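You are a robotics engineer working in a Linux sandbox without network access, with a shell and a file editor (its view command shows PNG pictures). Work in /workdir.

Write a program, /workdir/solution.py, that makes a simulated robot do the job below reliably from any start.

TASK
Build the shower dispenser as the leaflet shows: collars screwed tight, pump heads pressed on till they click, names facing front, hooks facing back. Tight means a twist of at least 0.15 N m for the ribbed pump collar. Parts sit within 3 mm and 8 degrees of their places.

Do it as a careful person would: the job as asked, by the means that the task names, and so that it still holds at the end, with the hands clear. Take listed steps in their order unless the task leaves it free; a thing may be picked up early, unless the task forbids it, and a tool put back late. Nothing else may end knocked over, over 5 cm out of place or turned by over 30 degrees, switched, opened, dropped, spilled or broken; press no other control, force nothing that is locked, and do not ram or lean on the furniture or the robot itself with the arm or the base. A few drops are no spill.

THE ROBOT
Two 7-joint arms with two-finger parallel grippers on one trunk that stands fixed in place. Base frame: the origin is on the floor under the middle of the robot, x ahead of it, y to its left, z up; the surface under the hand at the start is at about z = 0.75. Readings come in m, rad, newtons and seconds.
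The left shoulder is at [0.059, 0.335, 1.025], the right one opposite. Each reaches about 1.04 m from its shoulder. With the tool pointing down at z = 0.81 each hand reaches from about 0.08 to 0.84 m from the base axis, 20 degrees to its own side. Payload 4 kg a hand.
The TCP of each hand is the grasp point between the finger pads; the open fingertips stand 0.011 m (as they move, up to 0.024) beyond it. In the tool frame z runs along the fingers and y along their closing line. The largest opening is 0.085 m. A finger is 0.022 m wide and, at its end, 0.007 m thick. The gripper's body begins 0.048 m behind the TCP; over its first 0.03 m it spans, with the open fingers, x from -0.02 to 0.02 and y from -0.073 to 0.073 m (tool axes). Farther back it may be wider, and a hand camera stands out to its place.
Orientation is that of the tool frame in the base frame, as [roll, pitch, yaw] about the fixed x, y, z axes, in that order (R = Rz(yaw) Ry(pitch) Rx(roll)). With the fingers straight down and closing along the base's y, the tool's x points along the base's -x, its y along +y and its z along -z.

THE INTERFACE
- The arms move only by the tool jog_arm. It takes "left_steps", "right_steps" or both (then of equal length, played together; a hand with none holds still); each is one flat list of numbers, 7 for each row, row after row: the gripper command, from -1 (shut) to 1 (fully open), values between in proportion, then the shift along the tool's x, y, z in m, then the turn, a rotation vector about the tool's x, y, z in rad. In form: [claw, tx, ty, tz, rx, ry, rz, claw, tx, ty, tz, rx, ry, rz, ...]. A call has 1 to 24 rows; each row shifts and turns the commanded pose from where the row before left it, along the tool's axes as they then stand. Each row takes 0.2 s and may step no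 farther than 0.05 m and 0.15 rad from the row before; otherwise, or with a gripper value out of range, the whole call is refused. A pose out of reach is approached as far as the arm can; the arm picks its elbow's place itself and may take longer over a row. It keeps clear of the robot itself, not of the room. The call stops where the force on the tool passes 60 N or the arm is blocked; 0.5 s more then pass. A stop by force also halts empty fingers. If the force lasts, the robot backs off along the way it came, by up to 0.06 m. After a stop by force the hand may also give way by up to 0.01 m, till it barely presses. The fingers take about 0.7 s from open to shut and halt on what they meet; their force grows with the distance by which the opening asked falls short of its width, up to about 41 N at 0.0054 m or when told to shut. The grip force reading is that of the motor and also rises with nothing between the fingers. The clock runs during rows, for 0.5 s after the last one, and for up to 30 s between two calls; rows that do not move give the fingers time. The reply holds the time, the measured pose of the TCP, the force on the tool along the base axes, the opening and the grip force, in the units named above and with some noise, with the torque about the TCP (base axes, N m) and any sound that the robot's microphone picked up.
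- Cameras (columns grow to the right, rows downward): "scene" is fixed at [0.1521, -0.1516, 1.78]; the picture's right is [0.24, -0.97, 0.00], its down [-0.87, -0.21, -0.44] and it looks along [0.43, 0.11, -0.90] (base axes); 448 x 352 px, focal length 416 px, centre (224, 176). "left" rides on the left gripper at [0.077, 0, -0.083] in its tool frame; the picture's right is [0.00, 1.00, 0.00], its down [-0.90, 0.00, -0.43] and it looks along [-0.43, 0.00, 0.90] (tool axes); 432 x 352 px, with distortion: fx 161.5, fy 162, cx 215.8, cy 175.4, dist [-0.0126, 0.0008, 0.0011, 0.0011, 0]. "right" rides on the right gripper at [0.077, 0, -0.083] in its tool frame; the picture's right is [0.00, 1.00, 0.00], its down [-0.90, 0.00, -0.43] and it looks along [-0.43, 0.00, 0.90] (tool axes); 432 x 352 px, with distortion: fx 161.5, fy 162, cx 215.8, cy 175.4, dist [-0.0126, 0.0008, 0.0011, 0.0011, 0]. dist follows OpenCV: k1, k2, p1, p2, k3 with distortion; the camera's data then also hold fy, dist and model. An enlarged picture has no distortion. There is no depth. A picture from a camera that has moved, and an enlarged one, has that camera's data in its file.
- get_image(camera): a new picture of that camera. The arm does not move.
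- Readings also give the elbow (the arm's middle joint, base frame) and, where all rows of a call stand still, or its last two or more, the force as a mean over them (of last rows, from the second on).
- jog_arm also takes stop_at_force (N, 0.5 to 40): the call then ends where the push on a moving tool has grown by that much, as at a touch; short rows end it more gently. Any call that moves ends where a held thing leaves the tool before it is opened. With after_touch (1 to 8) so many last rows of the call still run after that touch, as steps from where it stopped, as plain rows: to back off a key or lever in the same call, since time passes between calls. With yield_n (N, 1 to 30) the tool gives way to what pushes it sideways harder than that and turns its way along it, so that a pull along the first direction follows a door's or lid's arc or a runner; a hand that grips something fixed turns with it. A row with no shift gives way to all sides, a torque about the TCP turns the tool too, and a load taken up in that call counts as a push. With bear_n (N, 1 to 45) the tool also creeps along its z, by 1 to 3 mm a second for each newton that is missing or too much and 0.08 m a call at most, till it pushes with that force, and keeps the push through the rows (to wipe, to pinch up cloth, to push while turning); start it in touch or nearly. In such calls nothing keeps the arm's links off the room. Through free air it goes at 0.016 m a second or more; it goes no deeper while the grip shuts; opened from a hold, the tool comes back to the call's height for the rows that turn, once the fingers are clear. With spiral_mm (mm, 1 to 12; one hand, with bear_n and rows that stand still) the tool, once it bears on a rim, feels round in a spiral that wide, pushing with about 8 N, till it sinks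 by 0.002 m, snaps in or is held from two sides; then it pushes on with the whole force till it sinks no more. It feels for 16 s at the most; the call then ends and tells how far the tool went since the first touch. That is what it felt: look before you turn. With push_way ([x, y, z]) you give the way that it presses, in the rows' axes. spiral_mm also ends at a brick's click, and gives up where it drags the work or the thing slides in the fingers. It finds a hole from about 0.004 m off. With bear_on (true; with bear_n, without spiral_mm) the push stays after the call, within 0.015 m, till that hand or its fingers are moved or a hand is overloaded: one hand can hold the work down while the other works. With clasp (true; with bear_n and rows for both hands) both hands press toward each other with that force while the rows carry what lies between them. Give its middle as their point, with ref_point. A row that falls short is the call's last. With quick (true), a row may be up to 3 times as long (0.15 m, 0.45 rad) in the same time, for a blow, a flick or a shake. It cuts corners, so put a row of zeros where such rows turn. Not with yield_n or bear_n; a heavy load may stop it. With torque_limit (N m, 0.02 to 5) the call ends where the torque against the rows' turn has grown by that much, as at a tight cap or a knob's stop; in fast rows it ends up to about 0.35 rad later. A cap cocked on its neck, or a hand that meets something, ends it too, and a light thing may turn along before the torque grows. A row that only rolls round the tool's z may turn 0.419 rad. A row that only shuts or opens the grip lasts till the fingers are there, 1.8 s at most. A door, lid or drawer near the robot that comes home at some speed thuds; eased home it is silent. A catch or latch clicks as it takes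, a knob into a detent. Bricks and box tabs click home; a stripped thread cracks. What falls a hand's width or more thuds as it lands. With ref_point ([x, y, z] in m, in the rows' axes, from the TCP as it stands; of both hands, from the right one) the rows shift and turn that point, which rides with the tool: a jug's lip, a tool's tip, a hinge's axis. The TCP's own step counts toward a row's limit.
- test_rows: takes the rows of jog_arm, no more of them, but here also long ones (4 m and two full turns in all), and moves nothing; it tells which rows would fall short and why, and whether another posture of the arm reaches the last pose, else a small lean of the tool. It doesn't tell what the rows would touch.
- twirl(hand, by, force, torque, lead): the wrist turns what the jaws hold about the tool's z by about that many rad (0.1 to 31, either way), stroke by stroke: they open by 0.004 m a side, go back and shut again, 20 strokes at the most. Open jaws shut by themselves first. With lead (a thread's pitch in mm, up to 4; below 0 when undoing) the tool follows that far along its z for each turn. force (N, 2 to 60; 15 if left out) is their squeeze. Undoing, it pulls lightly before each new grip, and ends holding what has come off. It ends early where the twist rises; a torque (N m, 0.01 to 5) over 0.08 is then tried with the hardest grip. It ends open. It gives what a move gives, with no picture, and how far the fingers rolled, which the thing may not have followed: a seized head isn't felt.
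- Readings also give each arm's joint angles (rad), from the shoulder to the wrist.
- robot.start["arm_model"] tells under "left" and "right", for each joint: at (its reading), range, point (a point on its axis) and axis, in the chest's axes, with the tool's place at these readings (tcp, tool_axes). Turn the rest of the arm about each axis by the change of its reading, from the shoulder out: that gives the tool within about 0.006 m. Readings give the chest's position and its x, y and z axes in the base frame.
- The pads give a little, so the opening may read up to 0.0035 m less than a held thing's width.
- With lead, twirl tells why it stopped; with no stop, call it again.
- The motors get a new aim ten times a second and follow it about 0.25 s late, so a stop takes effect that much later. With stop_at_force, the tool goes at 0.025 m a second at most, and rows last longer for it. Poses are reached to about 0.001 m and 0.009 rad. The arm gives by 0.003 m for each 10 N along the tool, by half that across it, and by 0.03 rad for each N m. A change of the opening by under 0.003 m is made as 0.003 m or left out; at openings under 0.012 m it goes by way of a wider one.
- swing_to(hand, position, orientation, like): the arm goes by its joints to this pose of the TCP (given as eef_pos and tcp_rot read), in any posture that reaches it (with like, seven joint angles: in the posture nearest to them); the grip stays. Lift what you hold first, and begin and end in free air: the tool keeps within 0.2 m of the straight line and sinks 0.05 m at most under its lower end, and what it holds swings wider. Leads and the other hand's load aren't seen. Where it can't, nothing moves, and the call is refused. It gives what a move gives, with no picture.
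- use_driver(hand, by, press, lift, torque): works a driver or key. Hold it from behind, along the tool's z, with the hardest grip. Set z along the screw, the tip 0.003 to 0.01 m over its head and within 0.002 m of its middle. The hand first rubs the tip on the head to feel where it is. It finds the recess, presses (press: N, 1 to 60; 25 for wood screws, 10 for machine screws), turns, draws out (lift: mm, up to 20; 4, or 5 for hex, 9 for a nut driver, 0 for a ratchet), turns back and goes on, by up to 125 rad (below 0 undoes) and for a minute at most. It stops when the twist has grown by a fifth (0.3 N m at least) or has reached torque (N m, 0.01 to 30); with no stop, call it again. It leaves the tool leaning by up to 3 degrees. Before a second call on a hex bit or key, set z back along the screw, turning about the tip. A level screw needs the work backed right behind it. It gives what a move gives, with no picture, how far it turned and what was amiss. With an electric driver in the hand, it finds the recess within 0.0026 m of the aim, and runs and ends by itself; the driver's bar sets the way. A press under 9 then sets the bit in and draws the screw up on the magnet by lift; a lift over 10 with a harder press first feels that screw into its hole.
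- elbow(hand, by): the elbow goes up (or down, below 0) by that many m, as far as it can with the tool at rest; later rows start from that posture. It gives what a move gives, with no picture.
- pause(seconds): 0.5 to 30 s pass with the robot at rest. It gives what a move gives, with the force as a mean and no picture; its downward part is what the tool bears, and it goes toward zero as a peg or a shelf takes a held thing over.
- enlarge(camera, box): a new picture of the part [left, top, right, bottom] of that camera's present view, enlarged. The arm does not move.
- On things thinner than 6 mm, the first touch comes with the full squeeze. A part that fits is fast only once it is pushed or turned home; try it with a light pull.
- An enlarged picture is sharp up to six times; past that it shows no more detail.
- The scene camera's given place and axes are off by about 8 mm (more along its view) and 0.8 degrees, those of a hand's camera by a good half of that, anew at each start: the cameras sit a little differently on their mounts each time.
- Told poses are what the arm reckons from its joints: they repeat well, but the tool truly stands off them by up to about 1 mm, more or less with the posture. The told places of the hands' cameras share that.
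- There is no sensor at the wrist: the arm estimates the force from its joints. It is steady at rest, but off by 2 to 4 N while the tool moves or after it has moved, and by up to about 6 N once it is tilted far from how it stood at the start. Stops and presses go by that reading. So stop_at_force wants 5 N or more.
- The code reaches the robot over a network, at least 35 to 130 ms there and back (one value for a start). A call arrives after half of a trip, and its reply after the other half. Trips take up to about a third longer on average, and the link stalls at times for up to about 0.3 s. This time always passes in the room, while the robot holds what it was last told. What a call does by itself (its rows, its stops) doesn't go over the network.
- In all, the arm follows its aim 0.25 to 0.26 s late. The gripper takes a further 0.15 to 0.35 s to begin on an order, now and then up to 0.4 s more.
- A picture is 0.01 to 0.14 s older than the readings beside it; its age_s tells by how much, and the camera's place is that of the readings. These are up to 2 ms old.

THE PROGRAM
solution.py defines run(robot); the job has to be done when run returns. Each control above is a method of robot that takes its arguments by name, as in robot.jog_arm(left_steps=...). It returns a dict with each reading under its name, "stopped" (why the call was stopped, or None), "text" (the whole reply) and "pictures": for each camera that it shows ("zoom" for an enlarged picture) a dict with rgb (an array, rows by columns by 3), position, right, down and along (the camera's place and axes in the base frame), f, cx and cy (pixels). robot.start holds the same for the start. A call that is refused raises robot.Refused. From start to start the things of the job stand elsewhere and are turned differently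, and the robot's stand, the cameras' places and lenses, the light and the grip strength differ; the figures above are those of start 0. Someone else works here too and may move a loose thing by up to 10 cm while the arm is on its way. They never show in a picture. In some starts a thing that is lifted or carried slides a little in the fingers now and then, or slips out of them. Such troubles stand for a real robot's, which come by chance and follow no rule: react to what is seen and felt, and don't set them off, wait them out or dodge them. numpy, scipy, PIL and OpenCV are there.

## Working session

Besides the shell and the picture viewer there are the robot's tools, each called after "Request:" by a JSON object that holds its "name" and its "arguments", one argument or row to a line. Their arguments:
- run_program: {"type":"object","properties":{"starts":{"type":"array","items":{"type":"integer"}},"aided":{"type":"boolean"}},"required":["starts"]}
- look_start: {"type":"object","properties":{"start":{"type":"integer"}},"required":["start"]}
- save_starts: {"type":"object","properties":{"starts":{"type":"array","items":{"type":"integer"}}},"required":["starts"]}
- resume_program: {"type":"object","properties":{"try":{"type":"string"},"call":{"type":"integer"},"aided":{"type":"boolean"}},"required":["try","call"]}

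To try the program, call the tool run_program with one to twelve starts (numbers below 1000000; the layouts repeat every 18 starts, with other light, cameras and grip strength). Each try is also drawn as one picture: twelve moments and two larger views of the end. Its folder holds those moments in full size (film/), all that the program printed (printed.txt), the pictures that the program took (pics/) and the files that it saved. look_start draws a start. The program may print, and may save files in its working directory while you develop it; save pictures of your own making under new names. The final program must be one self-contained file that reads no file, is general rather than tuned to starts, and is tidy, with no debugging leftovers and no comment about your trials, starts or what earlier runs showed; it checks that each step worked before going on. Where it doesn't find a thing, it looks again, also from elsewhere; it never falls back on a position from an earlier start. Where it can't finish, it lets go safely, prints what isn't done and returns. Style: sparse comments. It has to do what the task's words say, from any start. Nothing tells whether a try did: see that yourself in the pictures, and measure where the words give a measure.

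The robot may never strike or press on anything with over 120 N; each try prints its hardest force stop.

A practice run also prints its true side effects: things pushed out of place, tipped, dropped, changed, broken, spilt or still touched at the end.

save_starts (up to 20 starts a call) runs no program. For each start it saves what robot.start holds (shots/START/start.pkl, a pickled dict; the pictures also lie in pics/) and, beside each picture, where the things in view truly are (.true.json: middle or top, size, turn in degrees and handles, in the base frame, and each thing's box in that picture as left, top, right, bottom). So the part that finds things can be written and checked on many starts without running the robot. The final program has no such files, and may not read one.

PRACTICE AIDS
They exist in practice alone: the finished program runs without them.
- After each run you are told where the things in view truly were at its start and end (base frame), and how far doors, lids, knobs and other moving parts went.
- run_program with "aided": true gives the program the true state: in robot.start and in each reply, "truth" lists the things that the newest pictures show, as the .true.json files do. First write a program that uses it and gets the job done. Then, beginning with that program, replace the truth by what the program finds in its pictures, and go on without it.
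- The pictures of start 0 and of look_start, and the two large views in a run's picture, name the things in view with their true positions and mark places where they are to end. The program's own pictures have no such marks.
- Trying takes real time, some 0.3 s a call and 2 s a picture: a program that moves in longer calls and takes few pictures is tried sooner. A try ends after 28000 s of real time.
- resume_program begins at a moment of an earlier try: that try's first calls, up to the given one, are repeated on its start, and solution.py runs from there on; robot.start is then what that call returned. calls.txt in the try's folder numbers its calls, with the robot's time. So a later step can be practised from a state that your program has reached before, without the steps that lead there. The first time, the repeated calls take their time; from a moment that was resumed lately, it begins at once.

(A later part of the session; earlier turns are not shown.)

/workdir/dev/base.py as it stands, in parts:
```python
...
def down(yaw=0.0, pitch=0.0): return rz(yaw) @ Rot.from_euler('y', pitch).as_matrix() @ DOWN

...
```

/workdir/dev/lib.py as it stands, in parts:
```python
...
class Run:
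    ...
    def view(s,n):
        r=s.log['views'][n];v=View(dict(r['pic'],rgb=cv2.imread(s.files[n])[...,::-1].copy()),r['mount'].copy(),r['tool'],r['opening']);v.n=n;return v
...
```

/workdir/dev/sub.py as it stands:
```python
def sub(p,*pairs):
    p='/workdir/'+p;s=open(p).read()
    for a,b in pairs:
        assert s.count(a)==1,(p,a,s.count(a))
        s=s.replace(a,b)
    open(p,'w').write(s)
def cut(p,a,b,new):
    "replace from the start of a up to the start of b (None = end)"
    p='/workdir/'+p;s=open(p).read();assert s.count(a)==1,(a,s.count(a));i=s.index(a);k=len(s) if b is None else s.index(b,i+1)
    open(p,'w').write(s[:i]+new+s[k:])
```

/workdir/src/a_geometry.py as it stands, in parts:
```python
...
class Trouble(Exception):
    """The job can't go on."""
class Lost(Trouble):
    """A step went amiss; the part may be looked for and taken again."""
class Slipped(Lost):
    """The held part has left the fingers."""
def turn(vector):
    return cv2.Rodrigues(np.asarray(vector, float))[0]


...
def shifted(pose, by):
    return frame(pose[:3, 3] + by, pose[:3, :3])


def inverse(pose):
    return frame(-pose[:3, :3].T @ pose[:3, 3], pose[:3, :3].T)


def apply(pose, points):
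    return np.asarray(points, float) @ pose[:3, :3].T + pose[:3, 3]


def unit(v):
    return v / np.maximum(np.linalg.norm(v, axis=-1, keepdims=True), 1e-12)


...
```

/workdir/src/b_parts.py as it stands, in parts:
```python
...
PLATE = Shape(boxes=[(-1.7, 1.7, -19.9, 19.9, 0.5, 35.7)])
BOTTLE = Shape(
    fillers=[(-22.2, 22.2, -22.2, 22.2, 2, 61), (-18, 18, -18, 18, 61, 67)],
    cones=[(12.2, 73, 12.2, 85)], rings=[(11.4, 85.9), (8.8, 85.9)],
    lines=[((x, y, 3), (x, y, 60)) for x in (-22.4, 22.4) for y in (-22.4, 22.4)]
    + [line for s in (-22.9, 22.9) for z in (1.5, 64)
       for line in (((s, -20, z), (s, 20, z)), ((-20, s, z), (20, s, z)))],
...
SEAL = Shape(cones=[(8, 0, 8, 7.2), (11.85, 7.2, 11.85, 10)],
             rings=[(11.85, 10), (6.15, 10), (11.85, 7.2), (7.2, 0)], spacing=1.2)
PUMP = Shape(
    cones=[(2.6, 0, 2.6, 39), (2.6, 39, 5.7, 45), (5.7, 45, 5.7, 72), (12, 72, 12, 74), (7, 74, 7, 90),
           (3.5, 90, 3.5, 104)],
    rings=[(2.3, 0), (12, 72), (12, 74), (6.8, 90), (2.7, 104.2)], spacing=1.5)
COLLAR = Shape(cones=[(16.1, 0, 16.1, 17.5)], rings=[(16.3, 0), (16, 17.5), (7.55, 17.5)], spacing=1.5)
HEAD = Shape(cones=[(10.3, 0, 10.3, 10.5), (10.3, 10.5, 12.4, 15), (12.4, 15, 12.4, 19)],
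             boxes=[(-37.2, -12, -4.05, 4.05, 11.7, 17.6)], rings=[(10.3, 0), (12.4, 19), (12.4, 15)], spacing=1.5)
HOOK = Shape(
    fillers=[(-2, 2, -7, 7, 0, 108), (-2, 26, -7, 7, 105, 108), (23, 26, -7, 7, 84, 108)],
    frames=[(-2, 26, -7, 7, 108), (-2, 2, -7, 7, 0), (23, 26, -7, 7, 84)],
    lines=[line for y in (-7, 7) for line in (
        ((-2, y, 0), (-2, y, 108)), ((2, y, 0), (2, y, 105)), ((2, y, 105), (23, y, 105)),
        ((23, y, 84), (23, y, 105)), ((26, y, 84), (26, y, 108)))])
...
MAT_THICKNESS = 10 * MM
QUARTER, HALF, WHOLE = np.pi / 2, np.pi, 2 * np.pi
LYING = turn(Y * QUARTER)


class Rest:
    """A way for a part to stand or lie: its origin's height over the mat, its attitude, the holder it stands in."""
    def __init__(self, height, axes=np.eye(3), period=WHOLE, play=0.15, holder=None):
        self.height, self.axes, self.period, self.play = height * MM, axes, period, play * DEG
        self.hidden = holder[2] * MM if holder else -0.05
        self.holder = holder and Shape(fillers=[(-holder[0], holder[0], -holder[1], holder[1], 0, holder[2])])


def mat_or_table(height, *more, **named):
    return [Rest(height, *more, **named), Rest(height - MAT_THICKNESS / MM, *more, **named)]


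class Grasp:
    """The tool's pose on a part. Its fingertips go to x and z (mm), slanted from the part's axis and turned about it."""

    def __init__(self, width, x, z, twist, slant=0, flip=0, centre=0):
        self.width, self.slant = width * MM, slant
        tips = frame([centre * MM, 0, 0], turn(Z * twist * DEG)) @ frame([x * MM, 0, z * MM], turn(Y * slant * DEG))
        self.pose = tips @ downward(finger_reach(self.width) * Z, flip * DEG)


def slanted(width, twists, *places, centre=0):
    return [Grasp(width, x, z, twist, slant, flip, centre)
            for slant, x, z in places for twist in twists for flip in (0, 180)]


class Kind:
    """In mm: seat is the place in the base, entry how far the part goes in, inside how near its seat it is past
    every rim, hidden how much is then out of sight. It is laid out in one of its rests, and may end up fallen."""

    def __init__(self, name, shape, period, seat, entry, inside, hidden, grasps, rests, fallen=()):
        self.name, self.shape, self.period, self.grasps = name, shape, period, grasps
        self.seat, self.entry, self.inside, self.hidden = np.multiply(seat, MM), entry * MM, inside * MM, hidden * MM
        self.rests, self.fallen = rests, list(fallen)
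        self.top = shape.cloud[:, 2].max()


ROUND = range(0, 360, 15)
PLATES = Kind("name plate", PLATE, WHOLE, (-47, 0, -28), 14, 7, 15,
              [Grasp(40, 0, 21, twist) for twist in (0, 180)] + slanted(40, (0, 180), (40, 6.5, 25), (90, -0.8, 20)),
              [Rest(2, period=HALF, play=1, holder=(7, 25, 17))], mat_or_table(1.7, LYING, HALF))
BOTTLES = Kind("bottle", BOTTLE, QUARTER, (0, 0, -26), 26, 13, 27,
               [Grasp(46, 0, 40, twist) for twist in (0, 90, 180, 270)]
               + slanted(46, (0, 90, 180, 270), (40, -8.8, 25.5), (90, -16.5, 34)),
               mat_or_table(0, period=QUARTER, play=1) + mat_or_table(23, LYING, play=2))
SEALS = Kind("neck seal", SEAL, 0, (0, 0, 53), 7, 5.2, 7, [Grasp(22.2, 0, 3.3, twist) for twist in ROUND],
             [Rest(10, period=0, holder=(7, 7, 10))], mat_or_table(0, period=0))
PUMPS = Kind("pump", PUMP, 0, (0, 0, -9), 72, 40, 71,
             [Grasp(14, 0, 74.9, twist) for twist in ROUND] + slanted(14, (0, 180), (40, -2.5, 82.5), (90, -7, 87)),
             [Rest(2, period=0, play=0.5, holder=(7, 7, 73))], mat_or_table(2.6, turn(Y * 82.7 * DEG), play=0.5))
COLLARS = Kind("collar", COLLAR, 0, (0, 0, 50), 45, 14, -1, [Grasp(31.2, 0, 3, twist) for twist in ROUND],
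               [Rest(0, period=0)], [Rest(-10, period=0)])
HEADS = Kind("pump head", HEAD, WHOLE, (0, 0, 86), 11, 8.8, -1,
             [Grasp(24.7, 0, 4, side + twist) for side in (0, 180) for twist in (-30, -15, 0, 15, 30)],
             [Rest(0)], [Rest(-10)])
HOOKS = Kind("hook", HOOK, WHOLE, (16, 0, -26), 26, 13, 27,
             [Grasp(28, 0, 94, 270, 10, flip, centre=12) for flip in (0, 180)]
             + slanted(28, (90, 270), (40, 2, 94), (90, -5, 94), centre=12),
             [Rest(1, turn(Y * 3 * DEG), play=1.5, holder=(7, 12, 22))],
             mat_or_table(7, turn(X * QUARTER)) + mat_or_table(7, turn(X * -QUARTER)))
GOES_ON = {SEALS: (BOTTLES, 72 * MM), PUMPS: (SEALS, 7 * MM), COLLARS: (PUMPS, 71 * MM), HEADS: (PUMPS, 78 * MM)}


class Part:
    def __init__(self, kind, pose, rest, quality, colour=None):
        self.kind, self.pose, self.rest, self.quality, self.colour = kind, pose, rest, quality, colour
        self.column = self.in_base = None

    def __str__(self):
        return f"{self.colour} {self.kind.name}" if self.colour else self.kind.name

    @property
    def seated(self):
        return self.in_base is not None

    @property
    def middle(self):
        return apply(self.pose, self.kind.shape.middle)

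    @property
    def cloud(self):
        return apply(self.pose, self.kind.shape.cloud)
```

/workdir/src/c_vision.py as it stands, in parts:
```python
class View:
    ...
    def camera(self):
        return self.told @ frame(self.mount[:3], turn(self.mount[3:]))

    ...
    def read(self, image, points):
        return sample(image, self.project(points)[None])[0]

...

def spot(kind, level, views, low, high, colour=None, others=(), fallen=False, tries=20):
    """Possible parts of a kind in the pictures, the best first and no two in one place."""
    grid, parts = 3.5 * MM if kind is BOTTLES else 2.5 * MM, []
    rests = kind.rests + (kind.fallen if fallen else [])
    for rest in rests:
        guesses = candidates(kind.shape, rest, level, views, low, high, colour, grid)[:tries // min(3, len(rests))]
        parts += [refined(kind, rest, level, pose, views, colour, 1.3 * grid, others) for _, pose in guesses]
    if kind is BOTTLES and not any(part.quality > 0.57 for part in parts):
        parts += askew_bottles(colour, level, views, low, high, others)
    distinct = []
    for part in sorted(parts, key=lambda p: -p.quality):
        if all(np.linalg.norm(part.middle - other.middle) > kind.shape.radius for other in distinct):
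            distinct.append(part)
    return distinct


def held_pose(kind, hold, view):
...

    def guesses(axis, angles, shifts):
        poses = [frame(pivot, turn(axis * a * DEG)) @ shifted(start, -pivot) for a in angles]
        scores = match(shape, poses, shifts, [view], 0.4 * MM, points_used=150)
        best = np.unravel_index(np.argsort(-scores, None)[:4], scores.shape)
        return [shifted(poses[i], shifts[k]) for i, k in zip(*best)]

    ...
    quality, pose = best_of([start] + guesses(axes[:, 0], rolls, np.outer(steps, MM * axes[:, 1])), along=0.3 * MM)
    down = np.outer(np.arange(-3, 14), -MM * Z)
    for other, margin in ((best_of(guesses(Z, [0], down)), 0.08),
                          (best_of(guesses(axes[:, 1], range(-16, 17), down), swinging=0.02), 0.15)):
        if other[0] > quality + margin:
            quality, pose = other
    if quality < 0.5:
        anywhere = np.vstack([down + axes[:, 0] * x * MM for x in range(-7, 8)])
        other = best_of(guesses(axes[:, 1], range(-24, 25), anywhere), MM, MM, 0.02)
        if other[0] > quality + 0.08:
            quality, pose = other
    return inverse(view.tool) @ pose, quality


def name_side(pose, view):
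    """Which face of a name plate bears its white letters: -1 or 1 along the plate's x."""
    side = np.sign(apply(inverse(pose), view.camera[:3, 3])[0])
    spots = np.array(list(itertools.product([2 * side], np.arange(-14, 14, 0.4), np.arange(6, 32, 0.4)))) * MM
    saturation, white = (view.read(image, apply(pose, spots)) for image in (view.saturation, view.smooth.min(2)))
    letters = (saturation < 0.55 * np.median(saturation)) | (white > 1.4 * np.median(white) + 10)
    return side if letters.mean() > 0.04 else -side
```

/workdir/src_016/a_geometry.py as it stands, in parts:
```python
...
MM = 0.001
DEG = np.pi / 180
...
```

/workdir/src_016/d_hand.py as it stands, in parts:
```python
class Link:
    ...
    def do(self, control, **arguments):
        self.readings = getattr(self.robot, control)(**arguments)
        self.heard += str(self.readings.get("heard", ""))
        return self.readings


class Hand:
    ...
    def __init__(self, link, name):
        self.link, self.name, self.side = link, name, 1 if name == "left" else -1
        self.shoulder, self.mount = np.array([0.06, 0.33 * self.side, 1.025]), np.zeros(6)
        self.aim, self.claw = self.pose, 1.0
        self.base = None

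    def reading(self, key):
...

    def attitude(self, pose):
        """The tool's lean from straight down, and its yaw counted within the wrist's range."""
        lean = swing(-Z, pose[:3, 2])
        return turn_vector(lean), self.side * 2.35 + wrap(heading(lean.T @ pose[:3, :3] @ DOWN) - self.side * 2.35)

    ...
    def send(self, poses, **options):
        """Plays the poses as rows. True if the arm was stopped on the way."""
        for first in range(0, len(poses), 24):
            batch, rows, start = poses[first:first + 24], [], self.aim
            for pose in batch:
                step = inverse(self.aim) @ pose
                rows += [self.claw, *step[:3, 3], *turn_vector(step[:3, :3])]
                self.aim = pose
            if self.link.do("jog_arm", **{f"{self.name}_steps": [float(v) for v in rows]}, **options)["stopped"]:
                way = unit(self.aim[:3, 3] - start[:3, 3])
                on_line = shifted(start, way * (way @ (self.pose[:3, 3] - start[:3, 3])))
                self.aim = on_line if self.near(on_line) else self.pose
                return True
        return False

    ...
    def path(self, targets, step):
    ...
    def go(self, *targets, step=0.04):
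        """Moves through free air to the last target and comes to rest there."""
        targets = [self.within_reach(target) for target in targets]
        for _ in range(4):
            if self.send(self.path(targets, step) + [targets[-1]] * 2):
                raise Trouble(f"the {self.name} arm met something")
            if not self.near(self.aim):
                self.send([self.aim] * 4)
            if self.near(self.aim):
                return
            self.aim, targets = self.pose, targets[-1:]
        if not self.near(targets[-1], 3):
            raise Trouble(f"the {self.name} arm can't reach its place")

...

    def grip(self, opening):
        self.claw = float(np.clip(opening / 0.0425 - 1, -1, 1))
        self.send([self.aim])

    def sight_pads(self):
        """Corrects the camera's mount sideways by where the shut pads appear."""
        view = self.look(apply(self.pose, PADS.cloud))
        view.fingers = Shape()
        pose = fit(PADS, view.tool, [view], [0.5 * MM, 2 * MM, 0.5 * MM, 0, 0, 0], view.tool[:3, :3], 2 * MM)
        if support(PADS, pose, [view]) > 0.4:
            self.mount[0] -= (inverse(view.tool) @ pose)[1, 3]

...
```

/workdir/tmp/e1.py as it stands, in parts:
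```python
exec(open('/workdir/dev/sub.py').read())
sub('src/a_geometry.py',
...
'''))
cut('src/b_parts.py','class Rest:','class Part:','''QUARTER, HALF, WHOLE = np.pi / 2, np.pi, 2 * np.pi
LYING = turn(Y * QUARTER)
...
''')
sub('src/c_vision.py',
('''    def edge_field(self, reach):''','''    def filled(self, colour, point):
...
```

View /workdir/tmp/a.png

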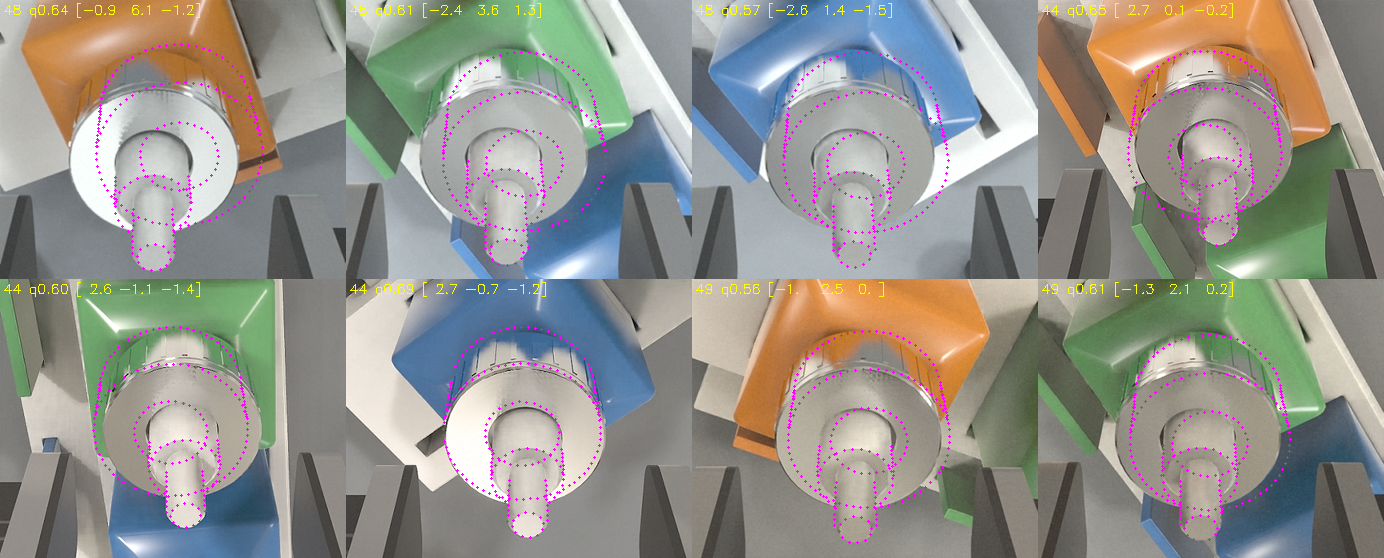

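```bash
cd /workdir && grep -h "check_base" runs/016_start{54,45,48,49,44,43,40}/log.txt | sed 's/.*-> //' | sort -n | head -4 | tr '\n' ' '; grep -h " press l neck" runs/016_start{54,45,48,49,44,43,40}/log.txt | sed 's/.*-> //' | sort -n | tr '\n' ' '; echo; grep -h "inspect" runs/016_start{54,45,48,49,44,43,40}/log.txt | grep -v collar | sed -E 's/.*inspect . (orange |green |blue )?([a-z ]+)\[.*\]q([0-9.]+).*-> (.*)/\2 \3 \4/' | sort | awk '{k=$1" "$2; gsub(/[0-9.]/,"",k); c[k]++; if(c[k]<=4) printf "%s; ", $0}'
cat > tmp/e2.py <<'E'
exec(open('/workdir/dev/sub.py').read())
cut('src/b_parts.py','def mat_or_table(','class Grasp:','')
sub('src/b_parts.py',
('''holder[1], holder[1], 0, holder[2])])
''','''holder[1], holder[1], 0, holder[2])])

    def beside_mat(self):
        return Rest((self.height - MAT_THICKNESS) / MM, self.axes, self.period, self.play / DEG)
'''),
('''    """The tool's pose on a part. Its fingertips go to x and z (mm), slanted from the part's axis and turned about it."""''',
'''    """The tool's pose on a part: fingertips at x and z (mm), slanted from the part's axis and twisted about it."""'''))
cut('src/b_parts.py','class Kind:','class Part:','''class Kind:
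    """In mm: seat is the place in the base, entry how far the part goes in, inside how near its seat it is past
    every rim, hidden how much is then out of sight, squeeze the opening that the fingers are shut to."""

    def __init__(self, name, shape, period, seat, entry, inside, hidden, grasps, stored=None, standing=None, lying=(),
                 squeeze=0):
        self.name, self.shape, self.period, self.grasps = name, shape, period, grasps
        self.seat, self.entry, self.inside, self.hidden = np.multiply(seat, MM), entry * MM, inside * MM, hidden * MM
        self.stored, self.standing, self.lying = stored, standing, list(lying)
        self.squeeze, self.top = squeeze * MM, shape.cloud[:, 2].max()

    def rests(self, anyhow):
        """The way that the part is laid out, or every way that it may have come to rest."""
        if not anyhow:
            return [self.stored or self.standing]
        loose = [rest for rest in (self.standing, *self.lying) if rest]
        return [rest for rest in (self.stored, *loose, *(rest.beside_mat() for rest in loose)) if rest]


ROUND, SQUARE = range(0, 360, 15), (0, 90, 180, 270)
PLATES = Kind("name plate", PLATE, WHOLE, (-47, 0, -28), 14, 7, 15,
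              [Grasp(40, 0, 21, twist) for twist in (0, 180)] + slanted(40, (0, 180), (40, 6.5, 22), (90, -2, 20)),
              stored=Rest(2, period=HALF, play=1, holder=(7, 25, 17)),
              lying=[Rest(1.7, turn(Y * side * QUARTER), HALF) for side in (1, -1)])
BOTTLES = Kind("bottle", BOTTLE, QUARTER, (0, 0, -26), 26, 13, 27,
               [Grasp(46, 0, 40, twist) for twist in SQUARE] + slanted(46, SQUARE, (40, -8.8, 25.5), (90, -16.5, 34)),
               standing=Rest(0, period=QUARTER, play=1), lying=[Rest(23, turn(Y * QUARTER), play=2)])
SEALS = Kind("neck seal", SEAL, 0, (0, 0, 53), 7, 5.2, 7, [Grasp(22.2, 0, 3.3, twist) for twist in ROUND],
             stored=Rest(10, period=0, holder=(7, 7, 10)), standing=Rest(0, period=0), squeeze=18)
PUMPS = Kind("pump", PUMP, 0, (0, 0, -9), 72, 40, 71,
             [Grasp(14, 0, 74.9, twist) for twist in ROUND] + slanted(14, (180,), (40, -2.5, 84), (90, -7, 87)),
             stored=Rest(2, period=0, play=0.5, holder=(7, 7, 73)), lying=[Rest(2.6, turn(Y * 82.7 * DEG), play=0.5)])
COLLARS = Kind("collar", COLLAR, 0, (0, 0, 50), 45, 14, -1, [Grasp(31.2, 0, 3, twist) for twist in ROUND],
               standing=Rest(0, period=0))
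HEADS = Kind("pump head", HEAD, WHOLE, (0, 0, 86), 11, 8.8, -1,
             [Grasp(24.7, 0, 4, side + twist) for side in (0, 180) for twist in (-30, -15, 0, 15, 30)],
             standing=Rest(0))
HOOKS = Kind("hook", HOOK, WHOLE, (16, 0, -26), 26, 13, 27,
             [Grasp(28, 0, 94, 270, 10, flip, centre=12) for flip in (0, 180)]
             + slanted(28, (90, 270), (40, 3.5, 94), (90, -4.5, 94), centre=12),
             stored=Rest(1, turn(Y * 3 * DEG), play=1.5, holder=(7, 12, 22)),
             lying=[Rest(7, turn(X * side * QUARTER)) for side in (1, -1)])
# The part that each one goes on, and the height on that part above which it is in sight.
GOES_ON = {SEALS: (BOTTLES, 72 * MM), PUMPS: (SEALS, 7 * MM), COLLARS: (PUMPS, 71 * MM), HEADS: (PUMPS, 78 * MM)}


''')
sub('src/b_parts.py',('LYING = turn(Y * QUARTER)\n',''))
sub('src/c_vision.py',
('others=(), fallen=False, tries=20):','others=(), anyhow=False, tries=20):'),
('rests = kind.rests + (kind.fallen if fallen else [])','rests = kind.rests(anyhow or kind is BOTTLES)'),
('def guesses(axis, angles, shifts):','def guesses(axis, angles, shifts, count=3):'),
('np.argsort(-scores, None)[:4], scores.shape','np.argsort(-scores, None)[:count], scores.shape'),
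('range(-24, 25), anywhere), MM','range(-24, 25), anywhere, 12), MM'))
cut('src/c_vision.py','def name_side(',None,'''def lettering(pose, view):
    """The face of a name plate that is in view (-1 or 1 along its x), and the height of the white letters on it."""
    side = np.sign(apply(inverse(pose), view.camera[:3, 3])[0])
    spots = np.array(list(itertools.product([2 * side], np.arange(-14, 14, 0.4), np.arange(4, 32, 0.4)))) * MM
    saturation, white = (view.read(image, apply(pose, spots)) for image in (view.saturation, view.smooth.min(2)))
    letters = (saturation < 0.55 * np.median(saturation)) | (white > 1.4 * np.median(white) + 10)
    return side, np.median(spots[letters, 2]) if letters.mean() > 0.04 else None
''')
sub('src/d_hand.py',
('''        self.base = None
''','''        self.base = None  # the base's pose as this hand's camera and arm have it
        self.part = self.hold = None  # what it holds, and that part's pose in the tool frame
        self.width = 0.0
'''),
('''    def attitude(self, pose):''','''    @property
    def load(self):
        return self.pose @ self.hold

    def attitude(self, pose):'''),
('''            if self.link.do("jog_arm", **{f"{self.name}_steps": [float(v) for v in rows]}, **options)["stopped"]:
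''','''            stopped = self.link.do("jog_arm", **{f"{self.name}_steps": [float(v) for v in rows]}, **options)["stopped"]
            if stopped and self.part and "left the tool" in stopped:
                self.aim = self.pose
                self.lose()
            if stopped:
'''),
('raise Trouble(f"the {self.name} arm met something")','raise Lost(f"the {self.name} arm met something")'),
('''raise Trouble(f"the {self.name} arm can't reach its place")''','''raise Lost(f"the {self.name} arm can't reach its place")'''),
('''    def sight_pads(self):''','''    def lose(self):
        part, self.part = self.part, None
        raise Slipped(f"the {part} has slipped out")

    def check_grip(self):
        if self.opening < max(self.width - 3.5 * MM, self.part.kind.squeeze + 1.5 * MM):
            self.lose()

    def let_go(self):
        self.part = None
        self.grip(self.width + 9 * MM)

    def sight_pads(self):'''),
('''    def grip(self, opening):''','''    def push(self, way, force):
        """Presses straight down. A load bends the arm outward, so past the way to go the aim leans back."""
        there = shifted(self.aim, -way * Z)
        outward = unit((there[:3, 3] - self.shoulder) * [1, 1, 0])
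        poses = self.path([there, shifted(there, -0.032 * (Z + 0.15 * outward))], 3 * MM)
        self.send(poses, **({"stop_at_force": force} if force <= 40 else {}))

    def grip(self, opening):'''))
E
python3 tmp/e2.py; grep -n "QUARTER, HALF" src/*.py
```

```text
0.4847 0.4992 0.4995 0.5038 -0.0005 -0.0004 -0.0004 -0.0004 -0.0003 -0.0003 -0.0003 -0.0003 -0.0002 -0.0002 -0.0001 -0.0001 -0.0001 -0.0001 -0.0001 -0.0001 -0.0001 0.0000 0.0000 0.0000 0.0001 
bottle 0.63 True; bottle 0.64 True; bottle 0.67 True; bottle 0.67 True; hook 0.71 True; hook 0.73 True; hook 0.73 True; hook 0.74 True; name plate 0.52 True; name plate 0.84 True; name plate 0.85 True; name plate 0.85 True; neck seal 0.84 True; neck seal 0.84 True; neck seal 0.85 True; neck seal 0.86 True; pump 0.65 True; pump 0.66 True; pump 0.68 True; pump 0.69 True; pump head 0.19 False; pump head 0.23 False; pump head 0.25 False; pump head 0.27 False; src/b_parts.py:46:QUARTER, HALF, WHOLE = np.pi / 2, np.pi, 2 * np.pi
```

```bash
cd /workdir; ls; wc -l src/*.py src_016/*.py dev/*.py; cat src/a_geometry.py
```

```text
dev
pics
runs
shots
solution.py
src
src_016
start0
tmp
   160 src/a_geometry.py
   139 src/b_parts.py
   349 src/c_vision.py
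   179 src/d_hand.py
   505 src/e_job.py
   155 src_016/a_geometry.py
   110 src_016/b_parts.py
   293 src_016/c_vision.py
   150 src_016/d_hand.py
   505 src_016/e_job.py
    59 dev/base.py
    65 dev/base2.py
    69 dev/basefit.py
    26 dev/bench.py
     6 dev/build.py
    42 dev/dims.py
    21 dev/inhand.py
    38 dev/lib.py
    76 dev/mock.py
    14 dev/mont.py
    28 dev/ortho.py
    36 dev/plan_test.py
    16 dev/rect.py
     6 dev/show.py
    10 dev/sub.py
    12 dev/t1.py
    77 dev/tail.py
    25 dev/x1.py
    22 dev/x2.py
  3193 total
"""Builds the shower dispenser. Things are found by fitting their edges to hand-camera pictures."""
import itertools

import cv2
import numpy as np
from scipy.ndimage import uniform_filter
from scipy.optimize import least_squares
from scipy.spatial.transform import Rotation

MM = 0.001
DEG = np.pi / 180
X, Y, Z = np.eye(3)
DOWN = np.diag([-1.0, 1.0, -1.0])


class Trouble(Exception):
    """The job can't go on."""


class Lost(Trouble):
    """A step went amiss; the part may be looked for and taken again."""


class Slipped(Lost):
    """The held part has left the fingers."""


def turn(vector):
    return cv2.Rodrigues(np.asarray(vector, float))[0]


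def turn_vector(matrix):
    return Rotation.from_matrix(matrix).as_rotvec()


def frame(place=(0, 0, 0), axes=np.eye(3)):
    pose = np.eye(4)
    pose[:3, :3], pose[:3, 3] = axes, place
    return pose


def shifted(pose, by):
    return frame(pose[:3, 3] + by, pose[:3, :3])


def inverse(pose):
    return frame(-pose[:3, :3].T @ pose[:3, 3], pose[:3, :3].T)


def apply(pose, points):
    return np.asarray(points, float) @ pose[:3, :3].T + pose[:3, 3]


def unit(v):
    return v / np.maximum(np.linalg.norm(v, axis=-1, keepdims=True), 1e-12)


def wrap(angle, period=2 * np.pi):
    return (angle + period / 2) % period - period / 2


def angle_between(a, b):
    return np.arccos(np.clip(unit(a) @ unit(b), -1, 1))


def swing(a, b):
    """The shortest turn that takes direction a to direction b."""
    return turn(unit(np.cross(a, b)) * angle_between(a, b))


def heading(axes):
    return np.arctan2(axes[1, 0], axes[0, 0])


def downward(place, yaw=0.0):
    return frame(place, turn(Z * yaw) @ DOWN)


class Shape:
    """Convex solids and the edges they show, given in mm.

    boxes: (x0, x1, y0, y1, z0, z1); cones: (r0, z0, r1, z1); rings: (r, z); frames: (x0, x1, y0, y1, z);
    lines: pairs of points; fillers: boxes that hide things but show no edges of their own.
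    """

    def __init__(self, boxes=(), cones=(), rings=(), frames=(), lines=(), fillers=(), spacing=2.0):
        self.spacing = spacing
        self.cones = np.reshape(cones, (-1, 4)) * MM
        lines = list(lines)
        for x0, x1, y0, y1, z0, z1 in boxes:
            frames = [*frames, (x0, x1, y0, y1, z0), (x0, x1, y0, y1, z1)]
            lines += [((x, y, z0), (x, y, z1)) for x in (x0, x1) for y in (y0, y1)]
        for x0, x1, y0, y1, z in frames:
            lines += [((x, y0, z), (x, y1, z)) for x in (x0, x1)] + [((x0, y, z), (x1, y, z)) for y in (y0, y1)]
        edges = [self.along(np.multiply(a, MM), np.multiply(b, MM)) for a, b in lines]
        for r, z in rings:
            a = np.linspace(0, 2 * np.pi, 4 * max(3, round(1.6 * r / spacing)), endpoint=False)
            edges.append(np.c_[r * MM * np.cos(a), r * MM * np.sin(a), z * MM + 0 * a, -np.sin(a), np.cos(a), 0 * a])
        self.edges = np.vstack(edges) if edges else np.zeros((0, 6))

        self.solids = []
        for box in np.reshape([*boxes, *fillers], (-1, 6)) * MM:
            self.solids.append((np.vstack([-np.eye(3), np.eye(3)]), np.r_[-box[::2], box[1::2]]))
        a = np.linspace(0, 2 * np.pi, 16, endpoint=False)
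        for r0, z0, r1, z1 in self.cones:
            sides = unit(np.c_[np.cos(a), np.sin(a), 0 * a + (r0 - r1) / (z1 - z0)])
            reach = 0.98 * r0 * np.hypot(*sides[0, :2]) + sides[:, 2] * z0
            self.solids.append((np.vstack([sides, -Z, Z]), np.r_[reach, -z0, z1]))

        self.cloud = np.vstack([self.edges[:, :3]] + [self.outline(d)[:, :3] for d in (X, Y)])
        if len(self.cloud):
            self.middle = (self.cloud.min(0) + self.cloud.max(0)) / 2
            self.radius = np.linalg.norm(self.cloud - self.middle, axis=1).max()

    def along(self, a, b):
        length = np.linalg.norm(b - a)
        n = max(1, round(length / (self.spacing * MM)))
        return np.c_[a + np.outer((np.arange(n) + 0.5) / n, b - a), np.tile((b - a) / length, (n, 1))]

    def outline(self, eye):
        edges = [np.zeros((0, 6))]
        distance, bearing = np.hypot(*eye[:2]) + 1e-9, np.arctan2(eye[1], eye[0])
        for r0, z0, r1, z1 in self.cones:
            cosine = (r0 + (r1 - r0) * (eye[2] - z0) / (z1 - z0)) / distance
            if abs(cosine) < 1:
                for a in bearing + np.arccos(cosine) * np.array([-1, 1]):
                    out = np.array([np.cos(a), np.sin(a), 0])
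                    edges.append(self.along(r0 * out + z0 * Z, r1 * out + z1 * Z))
        return np.vstack(edges)

    def hides(self, points, eye, margin=-0.15 * MM):
        hidden = np.zeros(len(points), bool)
        for normals, offsets in self.solids:
            room = offsets + margin - points @ normals.T
            rate = (eye - points) @ normals.T
            at = room / np.where(abs(rate) < 1e-12, 1e-12, rate)
            enter = np.where(rate <= -1e-12, at, 0).max(1).clip(0)
            hidden |= enter < np.where(rate > -1e-12, at, 1).min(1).clip(None, 1)
        return hidden

    def gap(self, points):
        """About how far each point is outside the shape."""
        return np.min([(points @ normals.T - offsets).max(1) for normals, offsets in self.solids], axis=0)

    def seen_from(self, eye):
        edges = np.vstack([self.edges, self.outline(eye)])
        return edges[~self.hides(edges[:, :3], eye)]


def finger_reach(opening):
    return np.interp(opening / MM, [0, 15, 30, 50, 70, 85], [24, 24.5, 23.6, 21, 16.1, 11]) * MM


def gripper_boxes(opening):
    inner, tip = opening / MM / 2, finger_reach(opening) / MM
    half = [(-11, 11, inner, inner + 7, tip - 38, tip), (-8, 8, inner + 7, inner + 14, tip - 38, tip - 7),
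            (-14, 14, inner + 2, inner + 24, tip - 52, tip - 36),
            (-20, 20, inner + 4, max(inner + 31, 58), -80, tip - 48)]
    mirrored = [(x0, x1, -y1, -y0, z0, z1) for x0, x1, y0, y1, z0, z1 in half]
    return half + mirrored + [(-20, 20, -40, 40, -78, -48), (-40, 40, -40, 40, -160, -78)]
```

```bash
cd /workdir; cat src/b_parts.py
```

```text
# The base has its origin in the middle of its top, with x to the back; every part has its origin at its foot.
PITCH = 68
BASE = Shape(
    fillers=[(-30, 30, -128, 128, -34, 0), (-54, -30, -102, 102, -34, -14)],
    frames=[(-30, 30, -128, 128, 0)]
    + [(-23.8, 23.8, y - 23.8, y + 23.8, 0) for y in (-PITCH, 0, PITCH)]
    + [(-49.6, -44.4, y - 20.6, y + 20.6, -14) for y in (-PITCH, 0, PITCH)]
    + [(13.5, 18.5, y - 7.5, y + 7.5, 0) for y in (-113, 113)],
    lines=[((-54, -102, -14), (-54, 102, -14))] + [((-54, y, -14), (-32, y, -14)) for y in (-102, 102)],
    spacing=4)
PLATE = Shape(boxes=[(-1.7, 1.7, -19.9, 19.9, 0.5, 35.7)])
BOTTLE = Shape(
    fillers=[(-22.2, 22.2, -22.2, 22.2, 2, 61), (-18, 18, -18, 18, 61, 67)],
    cones=[(12.2, 73, 12.2, 85)], rings=[(11.4, 85.9), (8.8, 85.9)],
    lines=[((x, y, 3), (x, y, 60)) for x in (-22.4, 22.4) for y in (-22.4, 22.4)]
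    + [line for s in (-22.9, 22.9) for z in (1.5, 64)
       for line in (((s, -20, z), (s, 20, z)), ((-20, s, z), (20, s, z)))],
    spacing=2.5)
SEAL = Shape(cones=[(8, 0, 8, 7.2), (11.85, 7.2, 11.85, 10)],
             rings=[(11.85, 10), (6.15, 10), (11.85, 7.2), (7.2, 0)], spacing=1.2)
PUMP = Shape(
    cones=[(2.6, 0, 2.6, 39), (2.6, 39, 5.7, 45), (5.7, 45, 5.7, 72), (12, 72, 12, 74), (7, 74, 7, 90),
           (3.5, 90, 3.5, 104)],
    rings=[(2.3, 0), (12, 72), (12, 74), (6.8, 90), (2.7, 104.2)], spacing=1.5)
COLLAR = Shape(cones=[(16.1, 0, 16.1, 17.5)], rings=[(16.3, 0), (16, 17.5), (7.55, 17.5)], spacing=1.5)
HEAD = Shape(cones=[(10.3, 0, 10.3, 10.5), (10.3, 10.5, 12.4, 15), (12.4, 15, 12.4, 19)],
             boxes=[(-37.2, -12, -4.05, 4.05, 11.7, 17.6)], rings=[(10.3, 0), (12.4, 19), (12.4, 15)], spacing=1.5)
HOOK = Shape(
    fillers=[(-2, 2, -7, 7, 0, 108), (-2, 26, -7, 7, 105, 108), (23, 26, -7, 7, 84, 108)],
    frames=[(-2, 26, -7, 7, 108), (-2, 2, -7, 7, 0), (23, 26, -7, 7, 84)],
    lines=[line for y in (-7, 7) for line in (
        ((-2, y, 0), (-2, y, 108)), ((2, y, 0), (2, y, 105)), ((2, y, 105), (23, y, 105)),
        ((23, y, 84), (23, y, 105)), ((26, y, 84), (26, y, 108)))])

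PADS = Shape(lines=[((11, y, -13.2), (11, y, 12)) for y in (-5.8, 5.8)] + [((11, -5, -13.2), (11, 5, -13.2))], spacing=1)
SHEET = Shape(fillers=[(0, 8, -218, 218, 0, 305)])
SHEET_IN_BASE = frame([0.186, 0, -0.044], turn(Y * 24 * DEG))

COLOURS = {"orange": (5, 45, 0.5), "green": (85, 165, 0.3), "blue": (190, 245, 0.35)}  # hues, least saturation
BASE_HEIGHT = 34 * MM
MAT_THICKNESS = 10 * MM


QUARTER, HALF, WHOLE = np.pi / 2, np.pi, 2 * np.pi


class Rest:
    """A way for a part to stand or lie: its origin's height over the mat, its attitude, the holder it stands in."""

    def __init__(self, height, axes=np.eye(3), period=WHOLE, play=0.15, holder=None):
        self.height, self.axes, self.period, self.play = height * MM, axes, period, play * DEG
        self.hidden = holder[2] * MM if holder else -0.05
        self.holder = holder and Shape(fillers=[(-holder[0], holder[0], -holder[1], holder[1], 0, holder[2])])

    def beside_mat(self):
        return Rest((self.height - MAT_THICKNESS) / MM, self.axes, self.period, self.play / DEG)


class Grasp:
    """The tool's pose on a part: fingertips at x and z (mm), slanted from the part's axis and twisted about it."""

    def __init__(self, width, x, z, twist, slant=0, flip=0, centre=0):
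        self.width, self.slant = width * MM, slant
        tips = frame([centre * MM, 0, 0], turn(Z * twist * DEG)) @ frame([x * MM, 0, z * MM], turn(Y * slant * DEG))
        self.pose = tips @ downward(finger_reach(self.width) * Z, flip * DEG)


def slanted(width, twists, *places, centre=0):
    return [Grasp(width, x, z, twist, slant, flip, centre)
            for slant, x, z in places for twist in twists for flip in (0, 180)]


class Kind:
    """In mm: seat is the place in the base, entry how far the part goes in, inside how near its seat it is past
    every rim, hidden how much is then out of sight, squeeze the opening that the fingers are shut to."""

    def __init__(self, name, shape, period, seat, entry, inside, hidden, grasps, stored=None, standing=None, lying=(),
                 squeeze=0):
        self.name, self.shape, self.period, self.grasps = name, shape, period, grasps
        self.seat, self.entry, self.inside, self.hidden = np.multiply(seat, MM), entry * MM, inside * MM, hidden * MM
        self.stored, self.standing, self.lying = stored, standing, list(lying)
        self.squeeze, self.top = squeeze * MM, shape.cloud[:, 2].max()

    def rests(self, anyhow):
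        """The way that the part is laid out, or every way that it may have come to rest."""
        if not anyhow:
            return [self.stored or self.standing]
        loose = [rest for rest in (self.standing, *self.lying) if rest]
        return [rest for rest in (self.stored, *loose, *(rest.beside_mat() for rest in loose)) if rest]


ROUND, SQUARE = range(0, 360, 15), (0, 90, 180, 270)
PLATES = Kind("name plate", PLATE, WHOLE, (-47, 0, -28), 14, 7, 15,
              [Grasp(40, 0, 21, twist) for twist in (0, 180)] + slanted(40, (0, 180), (40, 6.5, 22), (90, -2, 20)),
              stored=Rest(2, period=HALF, play=1, holder=(7, 25, 17)),
              lying=[Rest(1.7, turn(Y * side * QUARTER), HALF) for side in (1, -1)])
BOTTLES = Kind("bottle", BOTTLE, QUARTER, (0, 0, -26), 26, 13, 27,
               [Grasp(46, 0, 40, twist) for twist in SQUARE] + slanted(46, SQUARE, (40, -8.8, 25.5), (90, -16.5, 34)),
               standing=Rest(0, period=QUARTER, play=1), lying=[Rest(23, turn(Y * QUARTER), play=2)])
SEALS = Kind("neck seal", SEAL, 0, (0, 0, 53), 7, 5.2, 7, [Grasp(22.2, 0, 3.3, twist) for twist in ROUND],
             stored=Rest(10, period=0, holder=(7, 7, 10)), standing=Rest(0, period=0), squeeze=18)
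PUMPS = Kind("pump", PUMP, 0, (0, 0, -9), 72, 40, 71,
             [Grasp(14, 0, 74.9, twist) for twist in ROUND] + slanted(14, (180,), (40, -2.5, 84), (90, -7, 87)),
             stored=Rest(2, period=0, play=0.5, holder=(7, 7, 73)), lying=[Rest(2.6, turn(Y * 82.7 * DEG), play=0.5)])
COLLARS = Kind("collar", COLLAR, 0, (0, 0, 50), 45, 14, -1, [Grasp(31.2, 0, 3, twist) for twist in ROUND],
               standing=Rest(0, period=0))
HEADS = Kind("pump head", HEAD, WHOLE, (0, 0, 86), 11, 8.8, -1,
             [Grasp(24.7, 0, 4, side + twist) for side in (0, 180) for twist in (-30, -15, 0, 15, 30)],
             standing=Rest(0))
HOOKS = Kind("hook", HOOK, WHOLE, (16, 0, -26), 26, 13, 27,
             [Grasp(28, 0, 94, 270, 10, flip, centre=12) for flip in (0, 180)]
             + slanted(28, (90, 270), (40, 3.5, 94), (90, -4.5, 94), centre=12),
             stored=Rest(1, turn(Y * 3 * DEG), play=1.5, holder=(7, 12, 22)),
             lying=[Rest(7, turn(X * side * QUARTER)) for side in (1, -1)])
# The part that each one goes on, and the height on that part above which it is in sight.
GOES_ON = {SEALS: (BOTTLES, 72 * MM), PUMPS: (SEALS, 7 * MM), COLLARS: (PUMPS, 71 * MM), HEADS: (PUMPS, 78 * MM)}


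class Part:
    def __init__(self, kind, pose, rest, quality, colour=None):
        self.kind, self.pose, self.rest, self.quality, self.colour = kind, pose, rest, quality, colour
        self.column = self.in_base = None

    def __str__(self):
        return f"{self.colour} {self.kind.name}" if self.colour else self.kind.name

    @property
    def seated(self):
        return self.in_base is not None

    @property
    def middle(self):
        return apply(self.pose, self.kind.shape.middle)

    @property
    def cloud(self):
        return apply(self.pose, self.kind.shape.cloud)
```

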